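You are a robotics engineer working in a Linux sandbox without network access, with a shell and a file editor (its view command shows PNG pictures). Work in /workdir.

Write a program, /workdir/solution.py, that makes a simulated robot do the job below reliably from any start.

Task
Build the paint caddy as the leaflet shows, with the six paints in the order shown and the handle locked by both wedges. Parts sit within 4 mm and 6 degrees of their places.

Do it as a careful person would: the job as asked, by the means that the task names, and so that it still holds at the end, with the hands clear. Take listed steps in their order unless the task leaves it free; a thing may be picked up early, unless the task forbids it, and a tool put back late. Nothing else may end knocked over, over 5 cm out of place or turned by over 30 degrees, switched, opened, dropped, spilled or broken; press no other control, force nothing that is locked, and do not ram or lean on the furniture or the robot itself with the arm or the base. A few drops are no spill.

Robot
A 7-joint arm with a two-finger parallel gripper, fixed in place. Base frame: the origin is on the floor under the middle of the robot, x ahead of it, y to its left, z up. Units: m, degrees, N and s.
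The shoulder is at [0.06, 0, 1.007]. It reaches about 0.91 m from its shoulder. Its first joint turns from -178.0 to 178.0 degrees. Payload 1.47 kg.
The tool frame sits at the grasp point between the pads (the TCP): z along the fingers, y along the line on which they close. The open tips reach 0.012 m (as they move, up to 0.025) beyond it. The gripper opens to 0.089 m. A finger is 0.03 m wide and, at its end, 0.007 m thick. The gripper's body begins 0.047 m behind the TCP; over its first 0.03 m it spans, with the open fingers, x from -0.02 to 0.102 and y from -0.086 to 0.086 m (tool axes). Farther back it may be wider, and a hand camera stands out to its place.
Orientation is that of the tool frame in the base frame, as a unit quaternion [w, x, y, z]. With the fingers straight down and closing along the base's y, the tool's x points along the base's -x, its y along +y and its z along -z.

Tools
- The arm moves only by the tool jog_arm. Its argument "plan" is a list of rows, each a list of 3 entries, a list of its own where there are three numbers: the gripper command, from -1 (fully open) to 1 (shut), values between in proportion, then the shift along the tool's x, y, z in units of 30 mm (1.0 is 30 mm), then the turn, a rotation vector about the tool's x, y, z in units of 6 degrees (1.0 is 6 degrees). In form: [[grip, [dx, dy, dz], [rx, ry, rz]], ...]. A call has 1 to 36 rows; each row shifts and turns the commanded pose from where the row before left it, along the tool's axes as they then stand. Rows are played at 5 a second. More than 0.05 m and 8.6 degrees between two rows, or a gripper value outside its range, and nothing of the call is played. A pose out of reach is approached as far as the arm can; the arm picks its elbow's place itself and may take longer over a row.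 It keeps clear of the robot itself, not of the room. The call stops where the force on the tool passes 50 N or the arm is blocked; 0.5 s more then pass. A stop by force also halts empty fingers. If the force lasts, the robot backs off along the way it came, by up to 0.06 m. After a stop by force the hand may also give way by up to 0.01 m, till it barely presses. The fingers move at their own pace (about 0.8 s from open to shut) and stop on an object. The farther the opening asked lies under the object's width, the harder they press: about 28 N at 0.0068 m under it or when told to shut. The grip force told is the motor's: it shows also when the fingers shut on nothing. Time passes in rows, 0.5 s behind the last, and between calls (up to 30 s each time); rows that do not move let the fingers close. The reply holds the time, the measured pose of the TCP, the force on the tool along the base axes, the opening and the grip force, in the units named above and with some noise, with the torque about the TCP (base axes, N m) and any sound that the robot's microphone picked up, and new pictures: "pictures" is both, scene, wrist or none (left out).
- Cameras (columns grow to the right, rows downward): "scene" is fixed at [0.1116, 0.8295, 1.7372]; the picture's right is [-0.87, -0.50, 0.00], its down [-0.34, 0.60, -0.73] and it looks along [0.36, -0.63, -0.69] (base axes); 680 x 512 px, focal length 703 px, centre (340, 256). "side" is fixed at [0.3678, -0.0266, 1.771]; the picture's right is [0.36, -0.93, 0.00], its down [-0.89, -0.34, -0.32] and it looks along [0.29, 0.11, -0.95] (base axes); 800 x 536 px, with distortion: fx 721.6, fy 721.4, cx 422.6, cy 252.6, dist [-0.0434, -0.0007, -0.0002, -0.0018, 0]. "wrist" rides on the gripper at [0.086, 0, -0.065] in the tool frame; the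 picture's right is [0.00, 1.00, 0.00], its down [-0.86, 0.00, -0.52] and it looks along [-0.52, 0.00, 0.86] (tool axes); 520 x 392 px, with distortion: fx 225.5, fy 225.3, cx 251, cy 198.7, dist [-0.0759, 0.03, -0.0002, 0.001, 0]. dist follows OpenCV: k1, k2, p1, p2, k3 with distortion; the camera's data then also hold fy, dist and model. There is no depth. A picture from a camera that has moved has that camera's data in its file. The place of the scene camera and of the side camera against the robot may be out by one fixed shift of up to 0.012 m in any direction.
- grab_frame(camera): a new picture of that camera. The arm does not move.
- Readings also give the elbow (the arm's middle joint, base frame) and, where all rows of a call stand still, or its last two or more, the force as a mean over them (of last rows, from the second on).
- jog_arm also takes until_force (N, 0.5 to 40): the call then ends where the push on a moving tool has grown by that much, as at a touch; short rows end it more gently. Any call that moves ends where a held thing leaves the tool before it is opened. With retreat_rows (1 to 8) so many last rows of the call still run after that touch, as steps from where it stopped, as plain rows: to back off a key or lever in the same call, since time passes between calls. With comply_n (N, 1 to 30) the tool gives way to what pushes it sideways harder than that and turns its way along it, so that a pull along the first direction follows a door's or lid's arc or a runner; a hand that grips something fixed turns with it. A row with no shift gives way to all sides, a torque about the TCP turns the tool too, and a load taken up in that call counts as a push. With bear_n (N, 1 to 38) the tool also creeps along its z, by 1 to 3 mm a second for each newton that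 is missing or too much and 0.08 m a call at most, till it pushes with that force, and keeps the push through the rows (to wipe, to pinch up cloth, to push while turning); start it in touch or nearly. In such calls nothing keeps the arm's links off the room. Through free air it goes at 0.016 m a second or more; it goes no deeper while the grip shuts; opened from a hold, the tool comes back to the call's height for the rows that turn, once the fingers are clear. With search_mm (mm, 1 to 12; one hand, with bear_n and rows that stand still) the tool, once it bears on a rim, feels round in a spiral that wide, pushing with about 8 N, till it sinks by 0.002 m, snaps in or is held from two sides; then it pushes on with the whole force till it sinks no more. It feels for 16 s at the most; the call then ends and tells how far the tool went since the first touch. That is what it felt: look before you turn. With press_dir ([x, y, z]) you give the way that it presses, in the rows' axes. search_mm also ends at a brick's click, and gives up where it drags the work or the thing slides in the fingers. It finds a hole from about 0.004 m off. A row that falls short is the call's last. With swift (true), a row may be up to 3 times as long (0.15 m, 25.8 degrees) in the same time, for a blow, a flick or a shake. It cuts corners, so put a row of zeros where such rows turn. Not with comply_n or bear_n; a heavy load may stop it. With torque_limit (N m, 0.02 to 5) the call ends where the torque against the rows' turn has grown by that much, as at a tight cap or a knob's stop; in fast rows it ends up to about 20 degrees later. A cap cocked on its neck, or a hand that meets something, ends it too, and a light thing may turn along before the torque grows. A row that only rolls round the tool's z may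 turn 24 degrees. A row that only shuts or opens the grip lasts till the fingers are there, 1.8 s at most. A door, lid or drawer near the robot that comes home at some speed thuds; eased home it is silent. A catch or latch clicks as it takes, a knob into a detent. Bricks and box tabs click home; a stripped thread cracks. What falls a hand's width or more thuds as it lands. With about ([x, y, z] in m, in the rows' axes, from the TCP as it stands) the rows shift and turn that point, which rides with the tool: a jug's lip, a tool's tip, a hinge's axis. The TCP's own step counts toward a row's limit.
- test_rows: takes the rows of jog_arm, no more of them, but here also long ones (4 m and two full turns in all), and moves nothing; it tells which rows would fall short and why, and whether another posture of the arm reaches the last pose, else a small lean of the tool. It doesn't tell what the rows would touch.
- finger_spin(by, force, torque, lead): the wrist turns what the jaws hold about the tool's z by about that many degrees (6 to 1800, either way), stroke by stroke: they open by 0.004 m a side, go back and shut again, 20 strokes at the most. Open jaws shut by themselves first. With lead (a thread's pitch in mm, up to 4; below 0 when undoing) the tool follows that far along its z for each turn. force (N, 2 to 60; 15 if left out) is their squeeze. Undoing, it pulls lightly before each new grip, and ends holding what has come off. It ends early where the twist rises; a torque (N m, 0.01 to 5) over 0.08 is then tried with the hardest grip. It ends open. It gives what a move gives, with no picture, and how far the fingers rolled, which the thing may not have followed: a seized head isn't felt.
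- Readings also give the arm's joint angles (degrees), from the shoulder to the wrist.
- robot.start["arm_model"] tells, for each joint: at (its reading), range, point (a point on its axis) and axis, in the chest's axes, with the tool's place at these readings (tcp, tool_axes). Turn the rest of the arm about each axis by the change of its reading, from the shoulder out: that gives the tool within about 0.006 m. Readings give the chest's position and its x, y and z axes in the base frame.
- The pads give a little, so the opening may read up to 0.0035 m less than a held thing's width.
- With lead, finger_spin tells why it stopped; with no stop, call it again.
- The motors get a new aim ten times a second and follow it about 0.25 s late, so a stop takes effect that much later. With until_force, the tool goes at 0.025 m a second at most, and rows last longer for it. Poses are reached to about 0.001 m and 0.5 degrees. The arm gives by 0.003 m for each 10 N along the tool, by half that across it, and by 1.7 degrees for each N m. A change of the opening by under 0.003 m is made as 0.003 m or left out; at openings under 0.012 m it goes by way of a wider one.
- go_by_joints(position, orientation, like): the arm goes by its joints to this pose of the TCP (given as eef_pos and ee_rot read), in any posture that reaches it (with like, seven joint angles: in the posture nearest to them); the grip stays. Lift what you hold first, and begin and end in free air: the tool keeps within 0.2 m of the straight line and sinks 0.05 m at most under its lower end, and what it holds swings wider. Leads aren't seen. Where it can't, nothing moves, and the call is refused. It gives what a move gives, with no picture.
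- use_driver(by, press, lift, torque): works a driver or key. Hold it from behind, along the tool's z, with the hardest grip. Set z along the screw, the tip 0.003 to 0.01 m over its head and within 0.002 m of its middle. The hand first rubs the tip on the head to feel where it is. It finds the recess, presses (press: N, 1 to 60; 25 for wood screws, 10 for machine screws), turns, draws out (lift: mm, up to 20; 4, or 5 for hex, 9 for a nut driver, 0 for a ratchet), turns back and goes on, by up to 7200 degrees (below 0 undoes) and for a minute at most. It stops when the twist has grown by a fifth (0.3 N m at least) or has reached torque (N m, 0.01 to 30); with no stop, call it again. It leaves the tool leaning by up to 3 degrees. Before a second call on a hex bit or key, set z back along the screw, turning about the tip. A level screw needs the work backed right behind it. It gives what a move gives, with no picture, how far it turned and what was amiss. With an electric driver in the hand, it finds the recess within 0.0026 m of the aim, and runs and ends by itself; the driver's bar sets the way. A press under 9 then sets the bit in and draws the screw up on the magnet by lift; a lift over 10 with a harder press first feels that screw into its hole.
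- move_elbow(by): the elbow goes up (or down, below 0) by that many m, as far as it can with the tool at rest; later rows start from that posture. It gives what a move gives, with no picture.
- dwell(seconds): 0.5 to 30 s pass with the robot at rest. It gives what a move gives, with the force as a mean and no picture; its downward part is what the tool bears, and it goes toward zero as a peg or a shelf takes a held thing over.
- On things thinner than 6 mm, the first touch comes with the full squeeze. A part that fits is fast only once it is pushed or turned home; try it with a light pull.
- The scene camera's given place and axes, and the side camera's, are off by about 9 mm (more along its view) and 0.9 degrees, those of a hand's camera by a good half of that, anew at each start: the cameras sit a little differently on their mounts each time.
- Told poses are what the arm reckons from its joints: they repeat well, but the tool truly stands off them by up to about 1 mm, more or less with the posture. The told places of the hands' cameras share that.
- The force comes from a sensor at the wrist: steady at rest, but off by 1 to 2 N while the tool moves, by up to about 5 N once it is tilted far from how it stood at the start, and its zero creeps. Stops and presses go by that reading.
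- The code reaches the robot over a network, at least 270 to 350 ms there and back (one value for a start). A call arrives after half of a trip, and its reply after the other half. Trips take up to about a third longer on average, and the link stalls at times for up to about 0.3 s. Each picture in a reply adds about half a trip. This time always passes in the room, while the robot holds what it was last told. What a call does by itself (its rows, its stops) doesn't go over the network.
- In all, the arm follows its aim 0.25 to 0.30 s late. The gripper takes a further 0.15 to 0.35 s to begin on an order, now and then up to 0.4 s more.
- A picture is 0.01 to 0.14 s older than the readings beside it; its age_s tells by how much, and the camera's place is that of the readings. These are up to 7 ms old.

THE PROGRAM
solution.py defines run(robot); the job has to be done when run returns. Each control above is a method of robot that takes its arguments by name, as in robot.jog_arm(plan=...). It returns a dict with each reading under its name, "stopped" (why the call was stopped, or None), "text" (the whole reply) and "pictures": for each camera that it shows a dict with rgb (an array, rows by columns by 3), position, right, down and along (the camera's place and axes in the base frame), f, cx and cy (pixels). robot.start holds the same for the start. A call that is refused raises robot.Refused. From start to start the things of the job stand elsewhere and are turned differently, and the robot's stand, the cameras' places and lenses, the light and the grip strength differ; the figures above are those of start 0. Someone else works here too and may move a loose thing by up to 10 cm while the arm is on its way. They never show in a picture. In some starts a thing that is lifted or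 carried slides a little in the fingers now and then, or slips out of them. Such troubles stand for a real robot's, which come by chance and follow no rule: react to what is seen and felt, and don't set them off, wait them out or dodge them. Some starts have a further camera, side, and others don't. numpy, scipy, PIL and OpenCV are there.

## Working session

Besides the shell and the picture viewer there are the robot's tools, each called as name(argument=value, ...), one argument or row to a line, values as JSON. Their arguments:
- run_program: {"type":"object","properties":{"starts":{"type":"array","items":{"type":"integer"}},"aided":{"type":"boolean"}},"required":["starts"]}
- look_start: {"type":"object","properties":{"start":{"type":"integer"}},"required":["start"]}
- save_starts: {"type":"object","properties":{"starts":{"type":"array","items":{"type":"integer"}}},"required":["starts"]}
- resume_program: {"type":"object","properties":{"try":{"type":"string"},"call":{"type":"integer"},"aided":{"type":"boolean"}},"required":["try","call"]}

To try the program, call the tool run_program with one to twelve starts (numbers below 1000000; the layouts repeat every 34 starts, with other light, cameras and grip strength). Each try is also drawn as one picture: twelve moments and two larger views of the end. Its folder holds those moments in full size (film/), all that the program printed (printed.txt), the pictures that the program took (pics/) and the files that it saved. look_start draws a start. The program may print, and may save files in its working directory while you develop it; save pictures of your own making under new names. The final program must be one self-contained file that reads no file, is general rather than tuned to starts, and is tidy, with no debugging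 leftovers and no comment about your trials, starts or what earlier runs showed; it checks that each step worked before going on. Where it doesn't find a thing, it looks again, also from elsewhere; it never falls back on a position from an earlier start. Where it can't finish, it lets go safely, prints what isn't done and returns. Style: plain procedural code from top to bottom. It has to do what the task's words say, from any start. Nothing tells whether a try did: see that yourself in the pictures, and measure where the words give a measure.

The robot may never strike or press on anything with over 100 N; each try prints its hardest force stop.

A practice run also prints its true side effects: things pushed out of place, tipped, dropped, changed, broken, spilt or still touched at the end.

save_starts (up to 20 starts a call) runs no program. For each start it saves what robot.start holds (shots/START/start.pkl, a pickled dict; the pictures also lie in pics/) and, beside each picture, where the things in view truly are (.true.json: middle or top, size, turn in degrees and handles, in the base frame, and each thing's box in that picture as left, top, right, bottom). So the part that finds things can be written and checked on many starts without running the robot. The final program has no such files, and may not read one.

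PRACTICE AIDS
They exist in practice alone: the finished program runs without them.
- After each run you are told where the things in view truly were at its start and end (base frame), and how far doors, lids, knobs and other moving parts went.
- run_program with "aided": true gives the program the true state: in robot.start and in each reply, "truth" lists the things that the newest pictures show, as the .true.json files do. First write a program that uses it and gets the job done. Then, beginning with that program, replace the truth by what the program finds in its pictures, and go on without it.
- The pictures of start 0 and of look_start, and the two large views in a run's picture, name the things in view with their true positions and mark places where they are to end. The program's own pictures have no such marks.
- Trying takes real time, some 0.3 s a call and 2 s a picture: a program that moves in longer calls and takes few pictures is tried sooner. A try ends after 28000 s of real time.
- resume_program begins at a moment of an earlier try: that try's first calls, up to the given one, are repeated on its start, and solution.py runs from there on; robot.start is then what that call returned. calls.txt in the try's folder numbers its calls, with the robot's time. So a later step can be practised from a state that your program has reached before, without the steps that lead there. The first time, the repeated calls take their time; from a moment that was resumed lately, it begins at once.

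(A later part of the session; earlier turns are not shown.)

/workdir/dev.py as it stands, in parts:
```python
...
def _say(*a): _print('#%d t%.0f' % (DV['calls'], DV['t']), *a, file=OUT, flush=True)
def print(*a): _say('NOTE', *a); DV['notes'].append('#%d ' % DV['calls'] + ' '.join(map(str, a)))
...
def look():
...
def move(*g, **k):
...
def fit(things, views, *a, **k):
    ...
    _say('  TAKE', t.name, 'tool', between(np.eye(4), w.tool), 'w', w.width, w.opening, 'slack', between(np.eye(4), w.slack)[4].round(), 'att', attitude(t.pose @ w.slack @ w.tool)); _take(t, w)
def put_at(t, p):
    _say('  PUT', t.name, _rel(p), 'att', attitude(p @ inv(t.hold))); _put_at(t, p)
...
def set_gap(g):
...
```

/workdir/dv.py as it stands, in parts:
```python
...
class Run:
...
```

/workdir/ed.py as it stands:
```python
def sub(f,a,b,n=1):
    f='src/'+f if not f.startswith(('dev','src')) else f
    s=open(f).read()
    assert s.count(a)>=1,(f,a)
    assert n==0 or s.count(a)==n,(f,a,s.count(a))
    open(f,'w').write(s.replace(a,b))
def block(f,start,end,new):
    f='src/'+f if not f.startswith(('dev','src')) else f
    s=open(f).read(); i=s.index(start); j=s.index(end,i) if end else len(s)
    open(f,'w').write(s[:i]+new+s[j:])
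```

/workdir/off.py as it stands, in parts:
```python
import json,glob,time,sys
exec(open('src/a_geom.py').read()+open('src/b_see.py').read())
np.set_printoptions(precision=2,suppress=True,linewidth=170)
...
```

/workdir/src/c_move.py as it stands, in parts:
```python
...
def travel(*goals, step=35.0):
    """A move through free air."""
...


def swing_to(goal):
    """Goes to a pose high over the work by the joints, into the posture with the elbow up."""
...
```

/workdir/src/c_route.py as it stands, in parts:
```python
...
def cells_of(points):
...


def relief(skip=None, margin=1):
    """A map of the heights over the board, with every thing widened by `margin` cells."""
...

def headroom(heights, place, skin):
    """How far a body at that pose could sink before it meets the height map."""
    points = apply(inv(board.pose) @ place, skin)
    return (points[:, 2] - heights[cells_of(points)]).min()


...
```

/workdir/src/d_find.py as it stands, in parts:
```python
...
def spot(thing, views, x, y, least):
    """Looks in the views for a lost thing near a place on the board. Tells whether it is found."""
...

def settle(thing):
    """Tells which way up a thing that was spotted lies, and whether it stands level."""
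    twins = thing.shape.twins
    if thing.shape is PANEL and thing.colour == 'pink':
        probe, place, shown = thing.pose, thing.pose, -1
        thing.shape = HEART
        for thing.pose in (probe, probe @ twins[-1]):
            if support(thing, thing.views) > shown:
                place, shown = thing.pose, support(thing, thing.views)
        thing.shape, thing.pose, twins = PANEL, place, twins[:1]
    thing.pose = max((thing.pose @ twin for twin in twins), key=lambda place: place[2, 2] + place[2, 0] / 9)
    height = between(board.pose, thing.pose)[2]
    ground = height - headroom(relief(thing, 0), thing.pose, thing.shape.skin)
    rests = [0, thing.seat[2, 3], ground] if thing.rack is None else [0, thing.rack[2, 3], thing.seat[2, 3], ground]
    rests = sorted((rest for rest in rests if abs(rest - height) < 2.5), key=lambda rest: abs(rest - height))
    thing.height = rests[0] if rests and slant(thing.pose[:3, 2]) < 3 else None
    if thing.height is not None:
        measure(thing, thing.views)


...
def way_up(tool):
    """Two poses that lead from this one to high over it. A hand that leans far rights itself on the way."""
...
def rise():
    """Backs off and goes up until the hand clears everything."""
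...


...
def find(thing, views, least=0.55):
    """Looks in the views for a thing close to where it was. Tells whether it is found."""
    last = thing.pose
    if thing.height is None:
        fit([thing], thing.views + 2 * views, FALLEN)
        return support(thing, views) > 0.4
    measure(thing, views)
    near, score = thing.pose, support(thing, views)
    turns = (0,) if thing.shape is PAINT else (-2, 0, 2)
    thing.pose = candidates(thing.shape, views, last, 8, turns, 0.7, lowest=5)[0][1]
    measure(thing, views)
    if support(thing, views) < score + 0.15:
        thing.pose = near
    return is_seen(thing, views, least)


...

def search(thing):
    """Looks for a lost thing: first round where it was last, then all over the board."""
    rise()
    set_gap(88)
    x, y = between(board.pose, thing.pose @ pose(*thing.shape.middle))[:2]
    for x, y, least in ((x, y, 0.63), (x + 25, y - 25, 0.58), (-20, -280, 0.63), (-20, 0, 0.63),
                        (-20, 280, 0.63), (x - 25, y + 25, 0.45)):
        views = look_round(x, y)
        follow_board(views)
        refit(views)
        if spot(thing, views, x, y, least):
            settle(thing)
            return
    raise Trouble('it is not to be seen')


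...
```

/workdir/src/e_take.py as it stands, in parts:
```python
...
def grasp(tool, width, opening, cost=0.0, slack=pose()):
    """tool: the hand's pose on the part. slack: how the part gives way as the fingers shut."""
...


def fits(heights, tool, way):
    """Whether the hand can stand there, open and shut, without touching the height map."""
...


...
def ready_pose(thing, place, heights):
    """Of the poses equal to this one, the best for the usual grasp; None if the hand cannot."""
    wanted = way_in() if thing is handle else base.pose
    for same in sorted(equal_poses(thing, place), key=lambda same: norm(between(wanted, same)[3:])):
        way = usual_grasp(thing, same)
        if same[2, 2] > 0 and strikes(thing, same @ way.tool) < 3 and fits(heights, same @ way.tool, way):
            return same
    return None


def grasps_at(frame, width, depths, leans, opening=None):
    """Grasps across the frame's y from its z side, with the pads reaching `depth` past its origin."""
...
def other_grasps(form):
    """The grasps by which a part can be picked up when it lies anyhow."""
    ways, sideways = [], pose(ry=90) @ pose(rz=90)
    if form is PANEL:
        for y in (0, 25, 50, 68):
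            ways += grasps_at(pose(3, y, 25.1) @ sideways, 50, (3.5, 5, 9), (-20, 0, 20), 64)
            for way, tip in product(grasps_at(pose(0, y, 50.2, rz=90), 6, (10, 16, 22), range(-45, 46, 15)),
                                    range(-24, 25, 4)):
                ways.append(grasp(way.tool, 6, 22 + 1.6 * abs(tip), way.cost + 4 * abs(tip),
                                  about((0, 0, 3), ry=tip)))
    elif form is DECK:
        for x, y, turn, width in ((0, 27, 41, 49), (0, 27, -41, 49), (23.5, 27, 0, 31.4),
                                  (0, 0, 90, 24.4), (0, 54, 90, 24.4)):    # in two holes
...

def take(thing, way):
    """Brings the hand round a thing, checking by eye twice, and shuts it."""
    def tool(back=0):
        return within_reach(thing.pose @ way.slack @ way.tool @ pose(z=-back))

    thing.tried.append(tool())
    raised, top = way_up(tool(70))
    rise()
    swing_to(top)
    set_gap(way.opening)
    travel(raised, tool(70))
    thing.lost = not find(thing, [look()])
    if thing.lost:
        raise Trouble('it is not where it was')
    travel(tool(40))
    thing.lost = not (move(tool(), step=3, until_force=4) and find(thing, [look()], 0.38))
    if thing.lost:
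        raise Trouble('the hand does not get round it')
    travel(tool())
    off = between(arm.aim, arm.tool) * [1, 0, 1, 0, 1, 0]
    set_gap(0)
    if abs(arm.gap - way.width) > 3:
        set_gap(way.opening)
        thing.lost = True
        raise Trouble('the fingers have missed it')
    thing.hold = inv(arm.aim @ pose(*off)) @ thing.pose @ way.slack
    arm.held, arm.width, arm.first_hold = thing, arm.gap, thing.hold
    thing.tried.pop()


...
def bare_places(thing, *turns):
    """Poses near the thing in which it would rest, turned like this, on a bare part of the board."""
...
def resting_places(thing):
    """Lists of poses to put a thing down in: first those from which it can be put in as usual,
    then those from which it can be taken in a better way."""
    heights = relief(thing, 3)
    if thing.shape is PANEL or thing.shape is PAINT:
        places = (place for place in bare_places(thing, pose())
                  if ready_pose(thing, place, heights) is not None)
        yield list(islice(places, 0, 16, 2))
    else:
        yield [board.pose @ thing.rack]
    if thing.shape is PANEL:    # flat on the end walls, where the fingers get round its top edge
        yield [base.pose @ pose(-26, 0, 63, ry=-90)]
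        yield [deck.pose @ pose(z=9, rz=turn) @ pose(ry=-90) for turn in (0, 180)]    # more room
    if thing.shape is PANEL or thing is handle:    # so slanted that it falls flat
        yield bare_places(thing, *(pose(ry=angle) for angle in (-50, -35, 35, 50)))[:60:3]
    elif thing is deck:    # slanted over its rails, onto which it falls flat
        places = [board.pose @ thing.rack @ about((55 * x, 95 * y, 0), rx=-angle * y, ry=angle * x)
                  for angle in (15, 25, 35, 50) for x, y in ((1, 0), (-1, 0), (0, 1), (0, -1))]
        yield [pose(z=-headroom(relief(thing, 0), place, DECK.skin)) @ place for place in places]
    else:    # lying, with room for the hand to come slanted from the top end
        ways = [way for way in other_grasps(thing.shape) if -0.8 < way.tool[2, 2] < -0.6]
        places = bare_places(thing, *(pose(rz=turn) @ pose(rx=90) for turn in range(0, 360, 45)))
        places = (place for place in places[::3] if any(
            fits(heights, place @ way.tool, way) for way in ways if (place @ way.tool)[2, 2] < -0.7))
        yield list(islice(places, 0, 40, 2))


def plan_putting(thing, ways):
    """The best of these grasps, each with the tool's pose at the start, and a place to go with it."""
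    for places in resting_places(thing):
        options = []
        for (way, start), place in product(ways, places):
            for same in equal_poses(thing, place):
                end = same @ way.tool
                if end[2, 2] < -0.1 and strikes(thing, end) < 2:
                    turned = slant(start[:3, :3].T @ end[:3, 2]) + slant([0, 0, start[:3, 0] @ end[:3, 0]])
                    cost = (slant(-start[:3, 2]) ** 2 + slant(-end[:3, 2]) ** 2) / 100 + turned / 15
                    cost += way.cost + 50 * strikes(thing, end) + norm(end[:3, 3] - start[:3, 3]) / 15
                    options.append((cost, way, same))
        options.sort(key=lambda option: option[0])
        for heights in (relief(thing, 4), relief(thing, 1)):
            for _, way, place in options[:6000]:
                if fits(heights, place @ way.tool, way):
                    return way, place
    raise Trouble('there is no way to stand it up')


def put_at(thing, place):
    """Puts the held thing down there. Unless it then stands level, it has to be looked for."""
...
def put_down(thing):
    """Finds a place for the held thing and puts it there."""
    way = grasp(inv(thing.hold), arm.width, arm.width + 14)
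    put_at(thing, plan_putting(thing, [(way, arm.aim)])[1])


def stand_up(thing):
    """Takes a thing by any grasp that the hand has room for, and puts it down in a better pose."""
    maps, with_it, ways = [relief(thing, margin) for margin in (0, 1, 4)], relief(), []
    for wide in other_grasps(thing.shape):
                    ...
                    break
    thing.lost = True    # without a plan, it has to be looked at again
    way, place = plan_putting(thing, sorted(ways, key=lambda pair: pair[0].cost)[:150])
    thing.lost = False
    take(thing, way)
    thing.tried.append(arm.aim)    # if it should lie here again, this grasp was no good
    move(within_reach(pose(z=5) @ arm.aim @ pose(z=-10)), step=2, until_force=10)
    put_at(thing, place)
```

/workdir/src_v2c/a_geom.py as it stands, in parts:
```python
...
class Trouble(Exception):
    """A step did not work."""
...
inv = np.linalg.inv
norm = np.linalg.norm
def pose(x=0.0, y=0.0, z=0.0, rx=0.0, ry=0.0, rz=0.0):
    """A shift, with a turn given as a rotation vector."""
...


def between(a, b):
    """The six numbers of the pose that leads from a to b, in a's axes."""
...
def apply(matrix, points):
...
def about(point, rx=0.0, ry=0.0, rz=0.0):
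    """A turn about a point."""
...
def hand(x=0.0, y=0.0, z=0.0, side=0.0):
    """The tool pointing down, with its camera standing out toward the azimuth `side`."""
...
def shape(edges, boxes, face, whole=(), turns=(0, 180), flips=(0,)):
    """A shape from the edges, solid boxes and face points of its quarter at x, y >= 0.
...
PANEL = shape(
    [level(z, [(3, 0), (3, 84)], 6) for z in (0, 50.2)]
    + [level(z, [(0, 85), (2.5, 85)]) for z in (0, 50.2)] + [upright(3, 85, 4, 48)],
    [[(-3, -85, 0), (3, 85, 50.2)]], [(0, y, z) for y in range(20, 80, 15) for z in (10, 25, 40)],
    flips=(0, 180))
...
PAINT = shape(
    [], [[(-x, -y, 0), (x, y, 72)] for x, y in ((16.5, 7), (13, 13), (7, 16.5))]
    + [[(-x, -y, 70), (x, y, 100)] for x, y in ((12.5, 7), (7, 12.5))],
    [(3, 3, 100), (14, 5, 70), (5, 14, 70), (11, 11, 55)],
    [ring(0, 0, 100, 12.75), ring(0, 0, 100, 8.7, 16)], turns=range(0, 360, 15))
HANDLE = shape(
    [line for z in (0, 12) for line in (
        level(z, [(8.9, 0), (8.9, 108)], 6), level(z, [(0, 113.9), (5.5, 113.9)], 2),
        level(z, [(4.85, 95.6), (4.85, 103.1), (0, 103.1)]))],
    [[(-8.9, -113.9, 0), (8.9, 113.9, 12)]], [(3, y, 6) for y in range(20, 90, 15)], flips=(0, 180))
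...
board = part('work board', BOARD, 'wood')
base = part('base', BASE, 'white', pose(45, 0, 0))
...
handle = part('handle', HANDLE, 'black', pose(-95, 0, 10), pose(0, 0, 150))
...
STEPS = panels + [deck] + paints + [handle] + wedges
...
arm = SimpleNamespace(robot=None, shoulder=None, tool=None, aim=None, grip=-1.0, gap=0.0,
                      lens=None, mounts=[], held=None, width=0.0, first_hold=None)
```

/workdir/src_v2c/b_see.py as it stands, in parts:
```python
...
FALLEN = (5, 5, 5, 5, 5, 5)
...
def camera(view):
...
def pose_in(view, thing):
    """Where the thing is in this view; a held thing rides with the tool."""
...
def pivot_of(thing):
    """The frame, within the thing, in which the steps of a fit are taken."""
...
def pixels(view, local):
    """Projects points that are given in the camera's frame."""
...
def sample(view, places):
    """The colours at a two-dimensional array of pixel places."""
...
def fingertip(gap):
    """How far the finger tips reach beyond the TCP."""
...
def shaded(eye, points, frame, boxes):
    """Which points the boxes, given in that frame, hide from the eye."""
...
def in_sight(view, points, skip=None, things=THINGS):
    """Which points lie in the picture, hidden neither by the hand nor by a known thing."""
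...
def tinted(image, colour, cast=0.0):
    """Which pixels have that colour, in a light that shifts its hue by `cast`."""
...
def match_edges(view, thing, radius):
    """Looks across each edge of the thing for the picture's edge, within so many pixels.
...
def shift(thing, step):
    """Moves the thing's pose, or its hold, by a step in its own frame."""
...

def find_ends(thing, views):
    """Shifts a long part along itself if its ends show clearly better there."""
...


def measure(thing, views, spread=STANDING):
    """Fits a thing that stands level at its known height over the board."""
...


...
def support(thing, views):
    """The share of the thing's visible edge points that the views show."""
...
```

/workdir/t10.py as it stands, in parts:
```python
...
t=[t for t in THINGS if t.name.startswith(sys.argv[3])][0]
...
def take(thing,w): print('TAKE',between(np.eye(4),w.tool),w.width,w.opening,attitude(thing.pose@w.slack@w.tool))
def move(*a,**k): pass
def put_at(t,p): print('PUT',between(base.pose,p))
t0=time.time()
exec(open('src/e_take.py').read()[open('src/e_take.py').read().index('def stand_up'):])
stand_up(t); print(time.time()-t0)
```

View /workdir/pics/a.png

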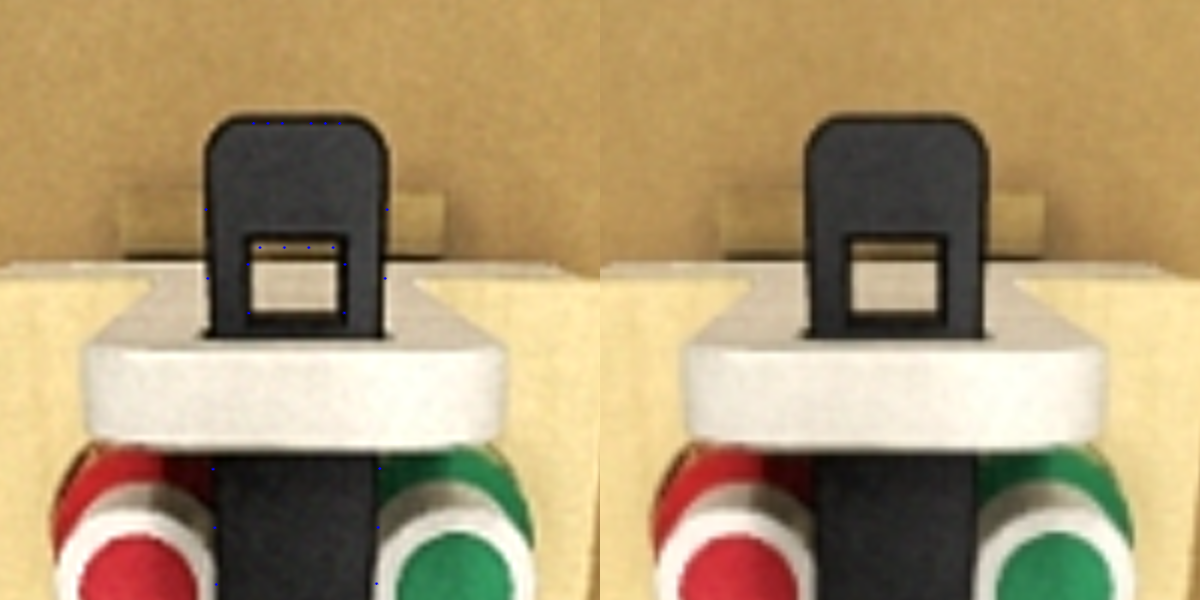

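```bash
cd /workdir && cat > e1.py <<'EOF'
from ed import *
block('b_see.py', 'def find_ends', 'def measure', '''def dark_outline(view, steps):
    """For each step of the handle along itself: over how many mm the picture is dark where the
    handle would be, and bright where it would not."""
    frame, eye = pose_in(view, handle), camera(view)[:3, 3]
    probes = apply(frame, [(x, y, 6) for x in (-6.5, 6.5) for y in np.r_[-140:-86, 87:141]])
    probes = probes[in_sight(view, probes, handle)]
    if not len(probes):
        return 0
    dark = tinted(sample(view, pixels(view, apply(inv(camera(view)), probes))[None]), 'black')[0]
    return np.array([(shaded(eye, 2 * probes - eye, frame @ pose(y=step), HANDLE.boxes) == dark).sum() / 2
                     for step in steps])


def find_ends(thing, views):
    """Shifts a long part along itself if its ends show clearly better there."""
    along = inv(pivot_of(thing))[:3, 1]
    steps = np.arange(-50, 51) / 2 if thing is handle else np.arange(-24, 25) / 2
    scores = -0.1 * np.abs(steps) - 7 * (steps != 0)
    if thing is handle:
        scores += sum(dark_outline(view, steps) for view in views)
    for index, step in enumerate(steps):
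        shift(thing, pose(y=step))
        for view in views:
            miss, by_thing, _, tried = match_edges(view, thing, 2)
            worth = 0.5 + np.abs(by_thing[:, :3] @ along).clip(0, 1.6)
            scores[index] += np.exp(-miss ** 2) @ worth - tried / 2
        shift(thing, pose(y=-step))
    shift(thing, pose(y=steps[scores.argmax()]))


''')
sub('d_find.py', '''    if thing.height is None:
        fit([thing], thing.views + 2 * views, FALLEN)
        return support(thing, views) > 0.4
''', '''    if thing.height is None:    # it has just been spotted; the fingers will tell if it is gone
        fit([thing], thing.views + 2 * views, FALLEN)
        return True
''')
sub('e_take.py', '''    thing.lost = not (move(tool(), step=3, until_force=4) and find(thing, [look()], 0.38))
    if thing.lost:
        raise Trouble('the hand does not get round it')
    travel(tool())
    off = between(arm.aim, arm.tool) * [1, 0, 1, 0, 1, 0]
    set_gap(0)
    if abs(arm.gap - way.width) > 3:
''', '''    thing.lost = not move(tool(), step=3, until_force=4)
    if thing.lost:
        raise Trouble('the hand does not get round it')
    before = thing.pose
    if not find(thing, [look()], 0.38):
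        thing.pose = before
    travel(tool())
    off = between(arm.aim, arm.tool) * [1, 0, 1, 0, 1, 0]
    set_gap(0)
    if not -3 < arm.gap - way.width < (10 if thing.shape is PAINT else 3):    # by cap or shoulder
''')
sub('e_take.py', "for y in (0, 25, 50, 68):", "for y in (0, 25, 50, 68, 84):")
block('e_take.py', "    if thing.shape is PANEL or thing is handle:    # so slanted", "    else:    # lying", '''        yield bare_places(thing, *(pose(ry=angle) for angle in (-50, -35, 35, 50)))[:60:3]
    elif thing is deck or thing is handle:    # slanted over its rack, onto which it falls flat
        corner = thing.shape.skin.max(axis=0)
        places = [board.pose @ thing.rack @ about(corner * (x, y, 0), rx=-angle * y, ry=angle * x)
                  for angle in (15, 25, 35, 45) for x, y in ((1, 0), (-1, 0), (0, 1), (0, -1))]
        yield [pose(z=-headroom(relief(thing, 0), place, thing.shape.skin)) @ place for place in places]
''')
sub('e_take.py', "(-50, -35, 35, 50)))[:60:3]\n", "(-50, -35, 35, 50)))[:60:3]    # to fall flat\n")
sub('c_route.py', '''def headroom(heights, place, skin):
    """How far a body at that pose could sink before it meets the height map."""
    points = apply(inv(board.pose) @ place, skin)
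    return (points[:, 2] - heights[cells_of(points)]).min()
''', '''def clearances(heights, place, skin):
    """How high each point of a body at that pose is over the height map."""
    points = apply(inv(board.pose) @ place, skin)
    return points[:, 2] - heights[cells_of(points)]


def headroom(heights, place, skin):
    return clearances(heights, place, skin).min()
''')
sub('d_find.py', '''    x, y = between(board.pose, thing.pose @ pose(*thing.shape.middle))[:2]
    for x, y, least''', '''    x, y = whereabouts(thing)
    for x, y, least''')
sub('d_find.py', '''            settle(thing)
            return
''', '''            settle(thing)
            check_neighbours(thing, views)
            return
''')
sub('d_find.py', '''def search(thing):''', '''def whereabouts(thing):
    """The x and y of the thing's middle on the board."""
    return apply(inv(board.pose) @ thing.pose, thing.shape.middle)[:2]


def check_neighbours(thing, views):
    """Finds the loose parts again that a thing has knocked as it fell."""
    for other in STEPS:
        if other is thing or other.done or other.lost:
            continue
        if norm(whereabouts(other) - whereabouts(thing)) < 200 and support(other, views) < 0.5:
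            other.lost = True
            if spot(other, views, *whereabouts(other), 0.63):
                settle(other)
            other.lost = False


def search(thing):''')
sub('e_take.py', '''def take(thing, way):
    """Brings the hand round a thing, checking by eye twice, and shuts it."""''', '''def come_down(tool, gap):
    """Brings the hand to a pose just over the work, with the fingers so far open."""
    raised, top = way_up(tool)
    rise()
    swing_to(top)
    set_gap(gap)
    travel(raised, tool)


def take(thing, way):
    """Brings the hand round a thing, checking by eye twice, and shuts it."""''')
sub('e_take.py', '''    raised, top = way_up(tool(70))
    rise()
    swing_to(top)
    set_gap(way.opening)
    travel(raised, tool(70))
''', '''    come_down(tool(70), way.opening)
''')
sub('e_take.py', '''    raise Trouble('there is no way to stand it up')


def put_at''', '''    return None


def put_at''')
sub('e_take.py', '''    """The best of these grasps, each with the tool's pose at the start, and a place to go with it."""
''', '''    """The best of these grasps, each with the tool's pose at the start, and a place to go with it.
    None if there is no such pair."""
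''')
sub('e_take.py', '''    put_at(thing, plan_putting(thing, [(way, arm.aim)])[1])
''', '''    plan = plan_putting(thing, [(way, arm.aim)])
    if plan is None:
        raise Trouble('there is no place to put it down')
    put_at(thing, plan[1])


def roomier_steps(thing):
    """Short steps along the board for which the thing has a free way, best first: by the number
    of grasps that there is room for after them."""
    bare, tight, steps = relief(thing, 0), relief(thing, 1), []
    ways = [(way, thing.pose @ way.slack @ way.tool) for way in other_grasps(thing.shape)]
    ways = [(way, tool) for way, tool in ways if tool[2, 2] < -0.8]
    touching = (clearances(bare, thing.pose, thing.shape.skin) < -2).mean()
    for azimuth in range(0, 360, 30):
        for length in range(6, 25, 6):
            step = apply(pose(rz=azimuth), [length, 0, 0])
            if (clearances(bare, pose(*step) @ thing.pose, thing.shape.skin) < -2).mean() > touching + 0.005:
                break
            room = sum(fits(tight, pose(*step) @ tool, way) for way, tool in ways)
            steps.append((room - norm(whereabouts(thing) + step[:2] - (-50, 0)) / 500, azimuth, step))
    return [(azimuth, step) for _, azimuth, step in sorted(steps, key=lambda item: -item[0])]


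def drag(thing):
    """Bears on a thing with the shut fingers and draws it to where the hand has more room."""
    middle, skin = apply(thing.pose, thing.shape.middle), apply(thing.pose, thing.shape.skin)
    top = skin[norm(skin[:, :2] - middle[:2], axis=1) < 15, 2].max()
    heights, shut = relief(thing, 2), grasp(None, 0, 0)
    leans = (0, 0), (0, -25), (0, 25), (25, 0), (-25, 0)
    for (azimuth, step), lean, side in product(roomier_steps(thing), leans, (0, 180, 90, -90)):
        tool = pose(*middle[:2], top, *lean) @ hand(z=fingertip(0), side=azimuth + side)
        if all(fits(heights, pose(*step * share) @ tool, shut) for share in (0, 0.5, 1)):
            come_down(pose(z=20) @ tool, 0)
            move(pose(z=-10) @ tool, step=1.5, until_force=3)
            move(pose(*step) @ arm.aim, step=2, until_force=8)
            move(pose(z=20) @ arm.aim, step=2)
            return
''')
sub('e_take.py', '''    thing.lost = True    # without a plan, it has to be looked at again
    way, place = plan_putting(thing, sorted(ways, key=lambda pair: pair[0].cost)[:150])
    thing.lost = False
    take(thing, way)
''', '''    plan = plan_putting(thing, sorted(ways, key=lambda pair: pair[0].cost)[:150])
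    if plan is None:
        drag(thing)
        thing.lost = True
        raise Trouble('there is no room to take it')
    way, place = plan
    take(thing, way)
''')
sub('dev.py', '''def put_at(t, p):''', '''_drag = drag
def drag(t): _say('  DRAG', t.name); _drag(t)
def put_at(t, p):''')
EOF
PYTHONPATH=. python e1.py && python mk.py && sed -i 's/^def put_at(t,p)/def come_down(t,g): print("DOWN",between(base.pose,t)[:3],attitude(t)); arm.aim=t\ndef put_at(t,p)/; s/^def move(\*a,\*\*k): pass/def move(*a,**k): print("MOVE",between(base.pose,a[0])[:3])/' t10.py && sed -i 's/^stand_up(t); print/try: stand_up(t)\nexcept Trouble as e: print(e)\nprint/' t10.py && python t10.py 029_start16 341 purple; python t10.py 029_start25 243 divider;  python t10.py 029_start25 196 divider; python t10.py 029_start14 428 handle; python t10.py 029_start21 537 left; python t10.py 029_start6 182 div
cat > t23.py <<'EOF'
from dv import *
R=Run('029_start21')
for c,true in ((475,0),(479,0),(491,17.5),(611,17.5),(569,17.5)):
  for d in (0,-10,10,17):
    v=R.view(c,'before'); handle.hold=None; handle.lost=False; handle.height=150
    handle.pose=base.pose@pose(0,d,150.1,rz=180); t0=time.time(); measure(handle,[v]); print(c,true,d,between(base.pose,handle.pose)[:3],'%.2f'%(time.time()-t0))
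EOF
python t23.py
```

```text
TAKE [ 24.33  83.42  25.1   58.63 -83.74 -83.74] 50 64 [-19.65 -10.3   88.17]
MOVE [-55.3  294.53 265.29]
PUT [  33.93 -255.23   19.18 -127.26   -0.07 -127.26]
1.5169835090637207
TAKE [ 21.88  84.    25.1   69.28 -69.28 -69.28] 50 64 [  0.05 -19.59  90.05]
MOVE [-40.79 293.63 265.67]
PUT [  33.58 -255.     19.39 -127.26   -0.05 -127.27]
0.9763600826263428
TAKE [ 27.92  -2.     6.    55.59 -87.26 -87.26] 12 28 [ 25.06  -0.   -91.49]
MOVE [ -51.78 -184.69  265.33]
PUT [-129.05    0.48   23.28   -0.32 -135.     -0.13]
0.8967404365539551
there is no room to take it
3.7137575149536133
475 0 0 [ -0.31   0.61 150.06] 0.53
475 0 -10 [ -0.31   0.99 150.1 ] 0.51
475 0 10 [ -0.31   1.   150.09] 0.55
475 0 17 [ -0.31   1.   150.09] 0.45
479 0 0 [ -0.31   1.56 149.9 ] 0.40
479 0 -10 [ -0.31   1.52 150.19] 0.40
479 0 10 [ -0.29  10.   150.23] 0.40
479 0 17 [ -0.28  16.91 150.27] 0.39
491 17.5 0 [ -0.06  16.82 150.2 ] 0.41
491 17.5 -10 [ -0.03   5.93 150.19] 0.41
491 17.5 10 [ -0.06  16.82 150.24] 0.42
491 17.5 17 [ -0.06  16.83 150.15] 0.44
611 17.5 0 [ -0.26  18.82 149.79] 0.47
611 17.5 -10 [ -0.17   8.52 149.85] 0.44
611 17.5 10 [ -0.27  18.82 149.77] 0.46
611 17.5 17 [ -0.28  18.8  149.73] 0.46
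569 17.5 0 [  0.79  18.65 149.73] 0.45
569 17.5 -10 [  0.72  14.95 149.93] 0.40
569 17.5 10 [  0.79  18.65 149.74] 0.42
569 17.5 17 [  0.8   18.64 149.68] 0.42Traceback (most recent call last):
  File "<string>", line 658, in swing_to
AttributeError: 'NoneType' object has no attribute 'go_by_joints'

During handling of the above exception, another exception occurred:

Traceback (most recent call last):
  File "/workdir/t10.py", line 13, in <module>
    try: stand_up(t)
         ~~~~~~~~^^^
  File "<string>", line 15, in stand_up
  File "<string>", line 1483, in drag
  File "<string>", line 1246, in come_down
  File "<string>", line 661, in swing_to
AttributeError: 'NoneType' object has no attribute 'Refused'
Traceback (most recent call last):
  File "<string>", line 658, in swing_to
AttributeError: 'NoneType' object has no attribute 'go_by_joints'

During handling of the above exception, another exception occurred:

Traceback (most recent call last):
  File "/workdir/t10.py", line 13, in <module>
    try: stand_up(t)
         ~~~~~~~~^^^
  File "<string>", line 15, in stand_up
  File "<string>", line 1483, in drag
  File "<string>", line 1246, in come_down
  File "<string>", line 661, in swing_to
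AttributeError: 'NoneType' object has no attribute 'Refused'
```

```bash
cd /workdir && ls && cat inj.sh && cat mk.py && wc -l src/*.py dev.py
```

```text
body.py
c1.py
cal1.py
cal2.py
crop.py
dev.py
dev_v1.py
dv.py
dv2.py
e1.py
ed.py
fx.py
holds.pkl
inj.sh
kin.py
leaf.py
lg.sh
lib0.py
meas.py
mk.py
mont.py
o1.txt
o2.txt
off.py
ortho.py
pics
r1.py
r2.py
r3.py
runs
shots
solution.py
src
src_v1
src_v2a
src_v2b
src_v2c
st.py
start0
t1.py
t10.py
t11.py
t12.py
t13.py
t14.py
t15.py
t16.py
t17.py
t18.py
t2.py
t20.py
t21.py
t22.py
t23.py
t3.py
t4.py
t5.py
t6.py
t7.py
t8.py
t9.py
t9f.py
t_hold.py
tr.py
#!/bin/bash
INJ="{'side':(0.3,0.03,1),'divider':(0.3,0.03,1),'deck':(0.6,0.03,1),'paint':(0.2,0.03,1),'handle':(0.25,0.03,1),'wedge':(0.35,0.03,1),'window1':0.3,'window2':0.3}" MAXN=22 python mk.py
import sys,glob,os
src=''.join(open(f).read() for f in sorted(glob.glob('src/*.py')))
if len(sys.argv)>1 and sys.argv[1]=='final': open('solution.py','w').write(src); sys.exit()
res='None'
if len(sys.argv)>2: res=repr((int(sys.argv[2]),open(f'runs/{sys.argv[1]}/state_{sys.argv[2]}.pkl','rb').read(),int(sys.argv[3]) if len(sys.argv)>3 else 99))
open('solution.py','w').write(src+open('dev.py').read()+'RESUME='+res+'\nINJECT='+os.environ.get('INJ','{}')+'\nMAXN='+os.environ.get('MAXN','6')+'\nROUTES='+os.environ.get('ROUTES','0')+'\n')
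  223 src/a_geom.py
  332 src/b_see.py
  139 src/c_move.py
  112 src/c_route.py
  318 src/d_find.py
  389 src/e_take.py
  260 src/f_build.py
  120 dev.py
 1893 total
```

```bash
cd /workdir && cat dev.py
```

```text
# ======== development wrapper
import pickle, time, traceback, sys
np.set_printoptions(precision=2, suppress=True, linewidth=200)
LOG = []; DV = dict(calls=0, last=None, truth={}, t=0, notes=[], quiet=0); OUT = open('log.txt', 'w')
def _rel(T):
    o = base.pose if base.pose is not None else np.eye(4)
    return between(o, T)
_print = print
def _say(*a): _print('#%d t%.0f' % (DV['calls'], DV['t']), *a, file=OUT, flush=True)
def print(*a): _say('NOTE', *a); DV['notes'].append('#%d ' % DV['calls'] + ' '.join(map(str, a)))
class Spy:
    def __init__(s, r): s.r = r; s.start = r.start; s.Refused = r.Refused
    def __getattr__(s, n):
        f = getattr(s.r, n)
        def g(**k):
            DV['calls'] += 1
            try: r = f(**k)
            except s.Refused as e: DV['calls'] -= 0; _say('  REFUSED', n, str(e)[:200]); raise
            DV['last'] = r; DV['t'] = r.get('time', DV['t'])
            if 'out of reach' in r['text']: _say('  SHORT', r['text'][r['text'].index('out of reach'):][:170].split('\n')[0])
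            if 'thud' in r['text']: _say('  SOUND thud')
            if r.get('stopped') and 'as was asked' not in r['stopped']: _say('  STOPPED', r['stopped'], r['joint angles'])
            return r
        return g
def _mid(t): return apply(held_at(t), t.shape.middle)
def _snap():
    return dict(arm={k: v for k, v in vars(arm).items() if k not in ('robot', 'held')}, held=arm.held and arm.held.name,
                things={t.name: {k: v for k, v in vars(t).items() if k not in ('shape', 'views')} for t in THINGS})
_look, _move, _fit, _inspect, _set_gap, _run, _check_hold, _spot, _settle, _next, _take, _put_at, _carry_low = look, move, fit, inspect, set_gap, run, check_hold, spot, settle, next_step, take, put_at, carry_low
def look():
    v = _look(); v.call = DV['calls']
    truth = DV['last'].get('truth', [])
    LOG.append(dict(call=v.call, tool=v.tool, gap=v.gap, dist=v.dist, focal=v.focal, centre=v.centre, before=pickle.dumps(_snap()), truth=truth))
    if len(LOG) > 1: LOG[-2].setdefault('after', LOG[-1]['before'])
    held = arm.held
    for t in truth:
        c = 1000 * np.array(t['centre']); old = DV['truth'].setdefault(t['name'], [])
        new = not any(norm(c - o) < 2.5 and abs(t['tilt'] - k) < 2 for o, k in old)
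        if held and norm(c - _mid(held)) < 25 and held.name.split()[-1] in t['name']:
            _say('   HELD truth-est', v.tool[:3, :3].T @ (c - _mid(held)), 'yaw', t['yaw'], 'tilt', t['tilt'], 'est', _rel(held_at(held))[3:])
        elif new and len(LOG) > 10 and base.pose is not None: _say('   truth', t['name'], apply(inv(base.pose), c), t['yaw'], t['tilt'])
        if new: old.append((c, t['tilt']))
    return v
def move(*g, **k):
    if LOG: LOG[-1].setdefault('after', pickle.dumps(_snap()))
    ok = _move(*g, **k); r = DV['last']
    if 'until_force' in k or not ok:
        _say('  move', 'ok  ' if ok else 'STOP', _rel(held_at(arm.held) if arm.held else arm.tool @ pose(rx=180)), 'err', between(arm.aim, arm.tool), 'F', r['ft_force'], r['wrist_torque'])
    return ok
def fit(things, views, *a, **k):
    old = [(t.pose, t.hold) for t in things]
    _fit(things, views, *a, **k)
    if not DV['quiet'] and len(things) == 1 and base.pose is not None:
        for t, (p, h) in zip(things, old):
            _say('  fit', t.name, between(p, t.pose), 'sup %.2f' % support(t, views), _rel(t.pose) if t is not base else 'board %.2f' % support(board, views))
def check_hold(t, v):
    h = t.hold; DV['quiet'] += 1
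    try: r = _check_hold(t, v)
    finally: DV['quiet'] -= 1
    _say('  hold', between(PADS, t.hold @ inv(h) @ PADS), 'sup %.2f' % support(t, [v]), 'slid %.1f turned %.1f' % r, 'SLID' if r[0] > 3 or r[1] > 2.5 else ''); return r
def spot(t, views, x, y, least):
    DV['quiet'] += 1; t0 = time.time()
    pickle.dump(dict(name=t.name, calls=[v.call for v in views], x=x, y=y, snap=pickle.dumps(_snap())), open('spot_%d.pkl' % DV['calls'], 'wb'))
    try: r = _spot(t, views, x, y, least)
    finally: DV['quiet'] -= 1
    _say('  SPOT', t.name, r, '%.0fs' % (time.time() - t0), 'sup %.2f' % support(t, views) if r else ''); return r
def settle(t):
    _settle(t); _say('  SETTLED mid', apply(inv(base.pose) @ t.pose, t.shape.middle), 'rot', _rel(t.pose)[3:], 'slant %.0f' % slant(t.pose[:3, 2]), 'height', t.height)
def take(t, w):
    _say('  TAKE', t.name, 'tool', between(np.eye(4), w.tool), 'w', w.width, w.opening, 'slack', between(np.eye(4), w.slack)[4].round(), 'att', attitude(t.pose @ w.slack @ w.tool)); _take(t, w)
_drag = drag
def drag(t): _say('  DRAG', t.name); _drag(t)
def put_at(t, p):
    _say('  PUT', t.name, _rel(p), 'att', attitude(p @ inv(t.hold))); _put_at(t, p)
def carry_low(t, goal):
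    todo = INJECT.get(t.name) or INJECT.get(t.name.split()[-1]); DV.setdefault('n', {}); n = DV['n'][t.name] = DV['n'].get(t.name, 0) + 1
    t0 = time.time(); places = low_way(t, goal, 26 if t.shape is PAINT else 19) if todo or ROUTES else None
    if places: _say('  ROUTE %.0fs' % (time.time() - t0), len(places), ' '.join(str(_rel(p)[[0, 1, 2, 5]].round().astype(int)) for p in places[::max(1, len(places) // 8)] + places[-1:]))
    if todo and n == 1 and RND.random() < todo[0]:
        k = int(RND.uniform(*todo[1:3]) * (len(places) - 3)) + 1
        carry(t, *places[:k]); held, arm.held = arm.held, None; arm.grip = 1 - (arm.width + 5) / 44.4
        kick = pose(0, 0, todo[3] * RND.random(), *RND.normal(size=3) * todo[4]) if len(todo) > 3 else pose()
        if len(todo) > 3: arm.grip = 1.0; carry(t, pose(z=kick[2, 3]) @ places[k]); carry(t, pose(z=kick[2, 3]) @ places[k] @ about(t.shape.middle, *between(pose(), kick)[3:])); arm.grip = 1 - (arm.width + 12) / 44.4; places[k:] = [held_at(t)] * 3
        _say('  INJECT', _rel(held_at(t))); carry(t, *places[k:k + 3]); t.lost = True; leave(t); raise Trouble('injected drop')
    _carry_low(t, goal)
_slide, _second = slide_handle, enter_second_window
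def _window(key, lo, hi):
    if key not in DV and RND.random() < INJECT.get(key, 0):
        DV[key] = 1; d = RND.uniform(lo, hi); carry(handle, in_window(d), step=2, force=3); arm.held = None; set_gap(arm.width + 6)
        _say('  INJECT', key, d); handle.lost = True; leave(handle); raise Trouble('injected drop')
    DV[key] = 1
def slide_handle(*p): _window('window1', -112, -25); _slide(*p)
def enter_second_window(): _window('window2', 10, 55); return _second()
def set_gap(g):
    _set_gap(g)
    if g == 0: _say('  shut', round(arm.gap, 1), DV['last']['grip_force'], DV['last']['ft_force'])
def next_step(t):
    if DV.get('cur') is not t: _say('=====', t.name); DV['cur'] = t; DV['parts'] = DV.get('parts', 0) + 1
    if RESUME and DV['parts'] > RESUME[2] or len(DV['notes']) > MAXN: raise KeyboardInterrupt
    pickle.dump(_snap(), open('state_%d.pkl' % DV['calls'], 'wb')); _say('--- step'); _next(t)
def inspect():
    _say('===== inspect'); _inspect()
def run(robot):
    global RND
    RND = np.random.default_rng(int(np.asarray(robot.start['pictures']['wrist']['rgb']).sum()) if 'wrist' in robot.start.get('pictures', {}) else 0)
    robot = Spy(robot)
    try:
        if RESUME is None: _run(robot)
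        else:
            begin(robot); DV['calls'] = RESUME[0]; s = pickle.loads(RESUME[1]); vars(arm).update(s['arm'])
            for t in THINGS:
                vars(t).update({k: v for k, v in s['things'][t.name].items() if k not in ('seat', 'rack')})
                if t.name == s['held']: arm.held = t
                elif t.height is None and not t.done: t.lost = True
            LOG.extend([{}] * 10)
            build(); withdraw()
    except KeyboardInterrupt: pass
    except Exception: traceback.print_exc(file=OUT); _print(traceback.format_exc()[-700:])
    _say('end', [t.name for t in STEPS if not t.done]); _print('; '.join(DV['notes'])[-500:]); _print('left:', [t.name for t in STEPS if not t.done]); pickle.dump([l for l in LOG if 'call' in l], open('log.pkl', 'wb'))
```

```bash
cd /workdir && cp -r src src_v2d && ./inj.sh && python -c "import ast;ast.parse(open('solution.py').read())" && tail -5 solution.py | cut -c1-200
```

```text
    _say('end', [t.name for t in STEPS if not t.done]); _print('; '.join(DV['notes'])[-500:]); _print('left:', [t.name for t in STEPS if not t.done]); pickle.dump([l for l in LOG if 'call' in l], open
RESUME=None
INJECT={'side':(0.3,0.03,1),'divider':(0.3,0.03,1),'deck':(0.6,0.03,1),'paint':(0.2,0.03,1),'handle':(0.25,0.03,1),'wedge':(0.35,0.03,1),'window1':0.3,'window2':0.3}
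MAXN=22
ROUTES=0
```

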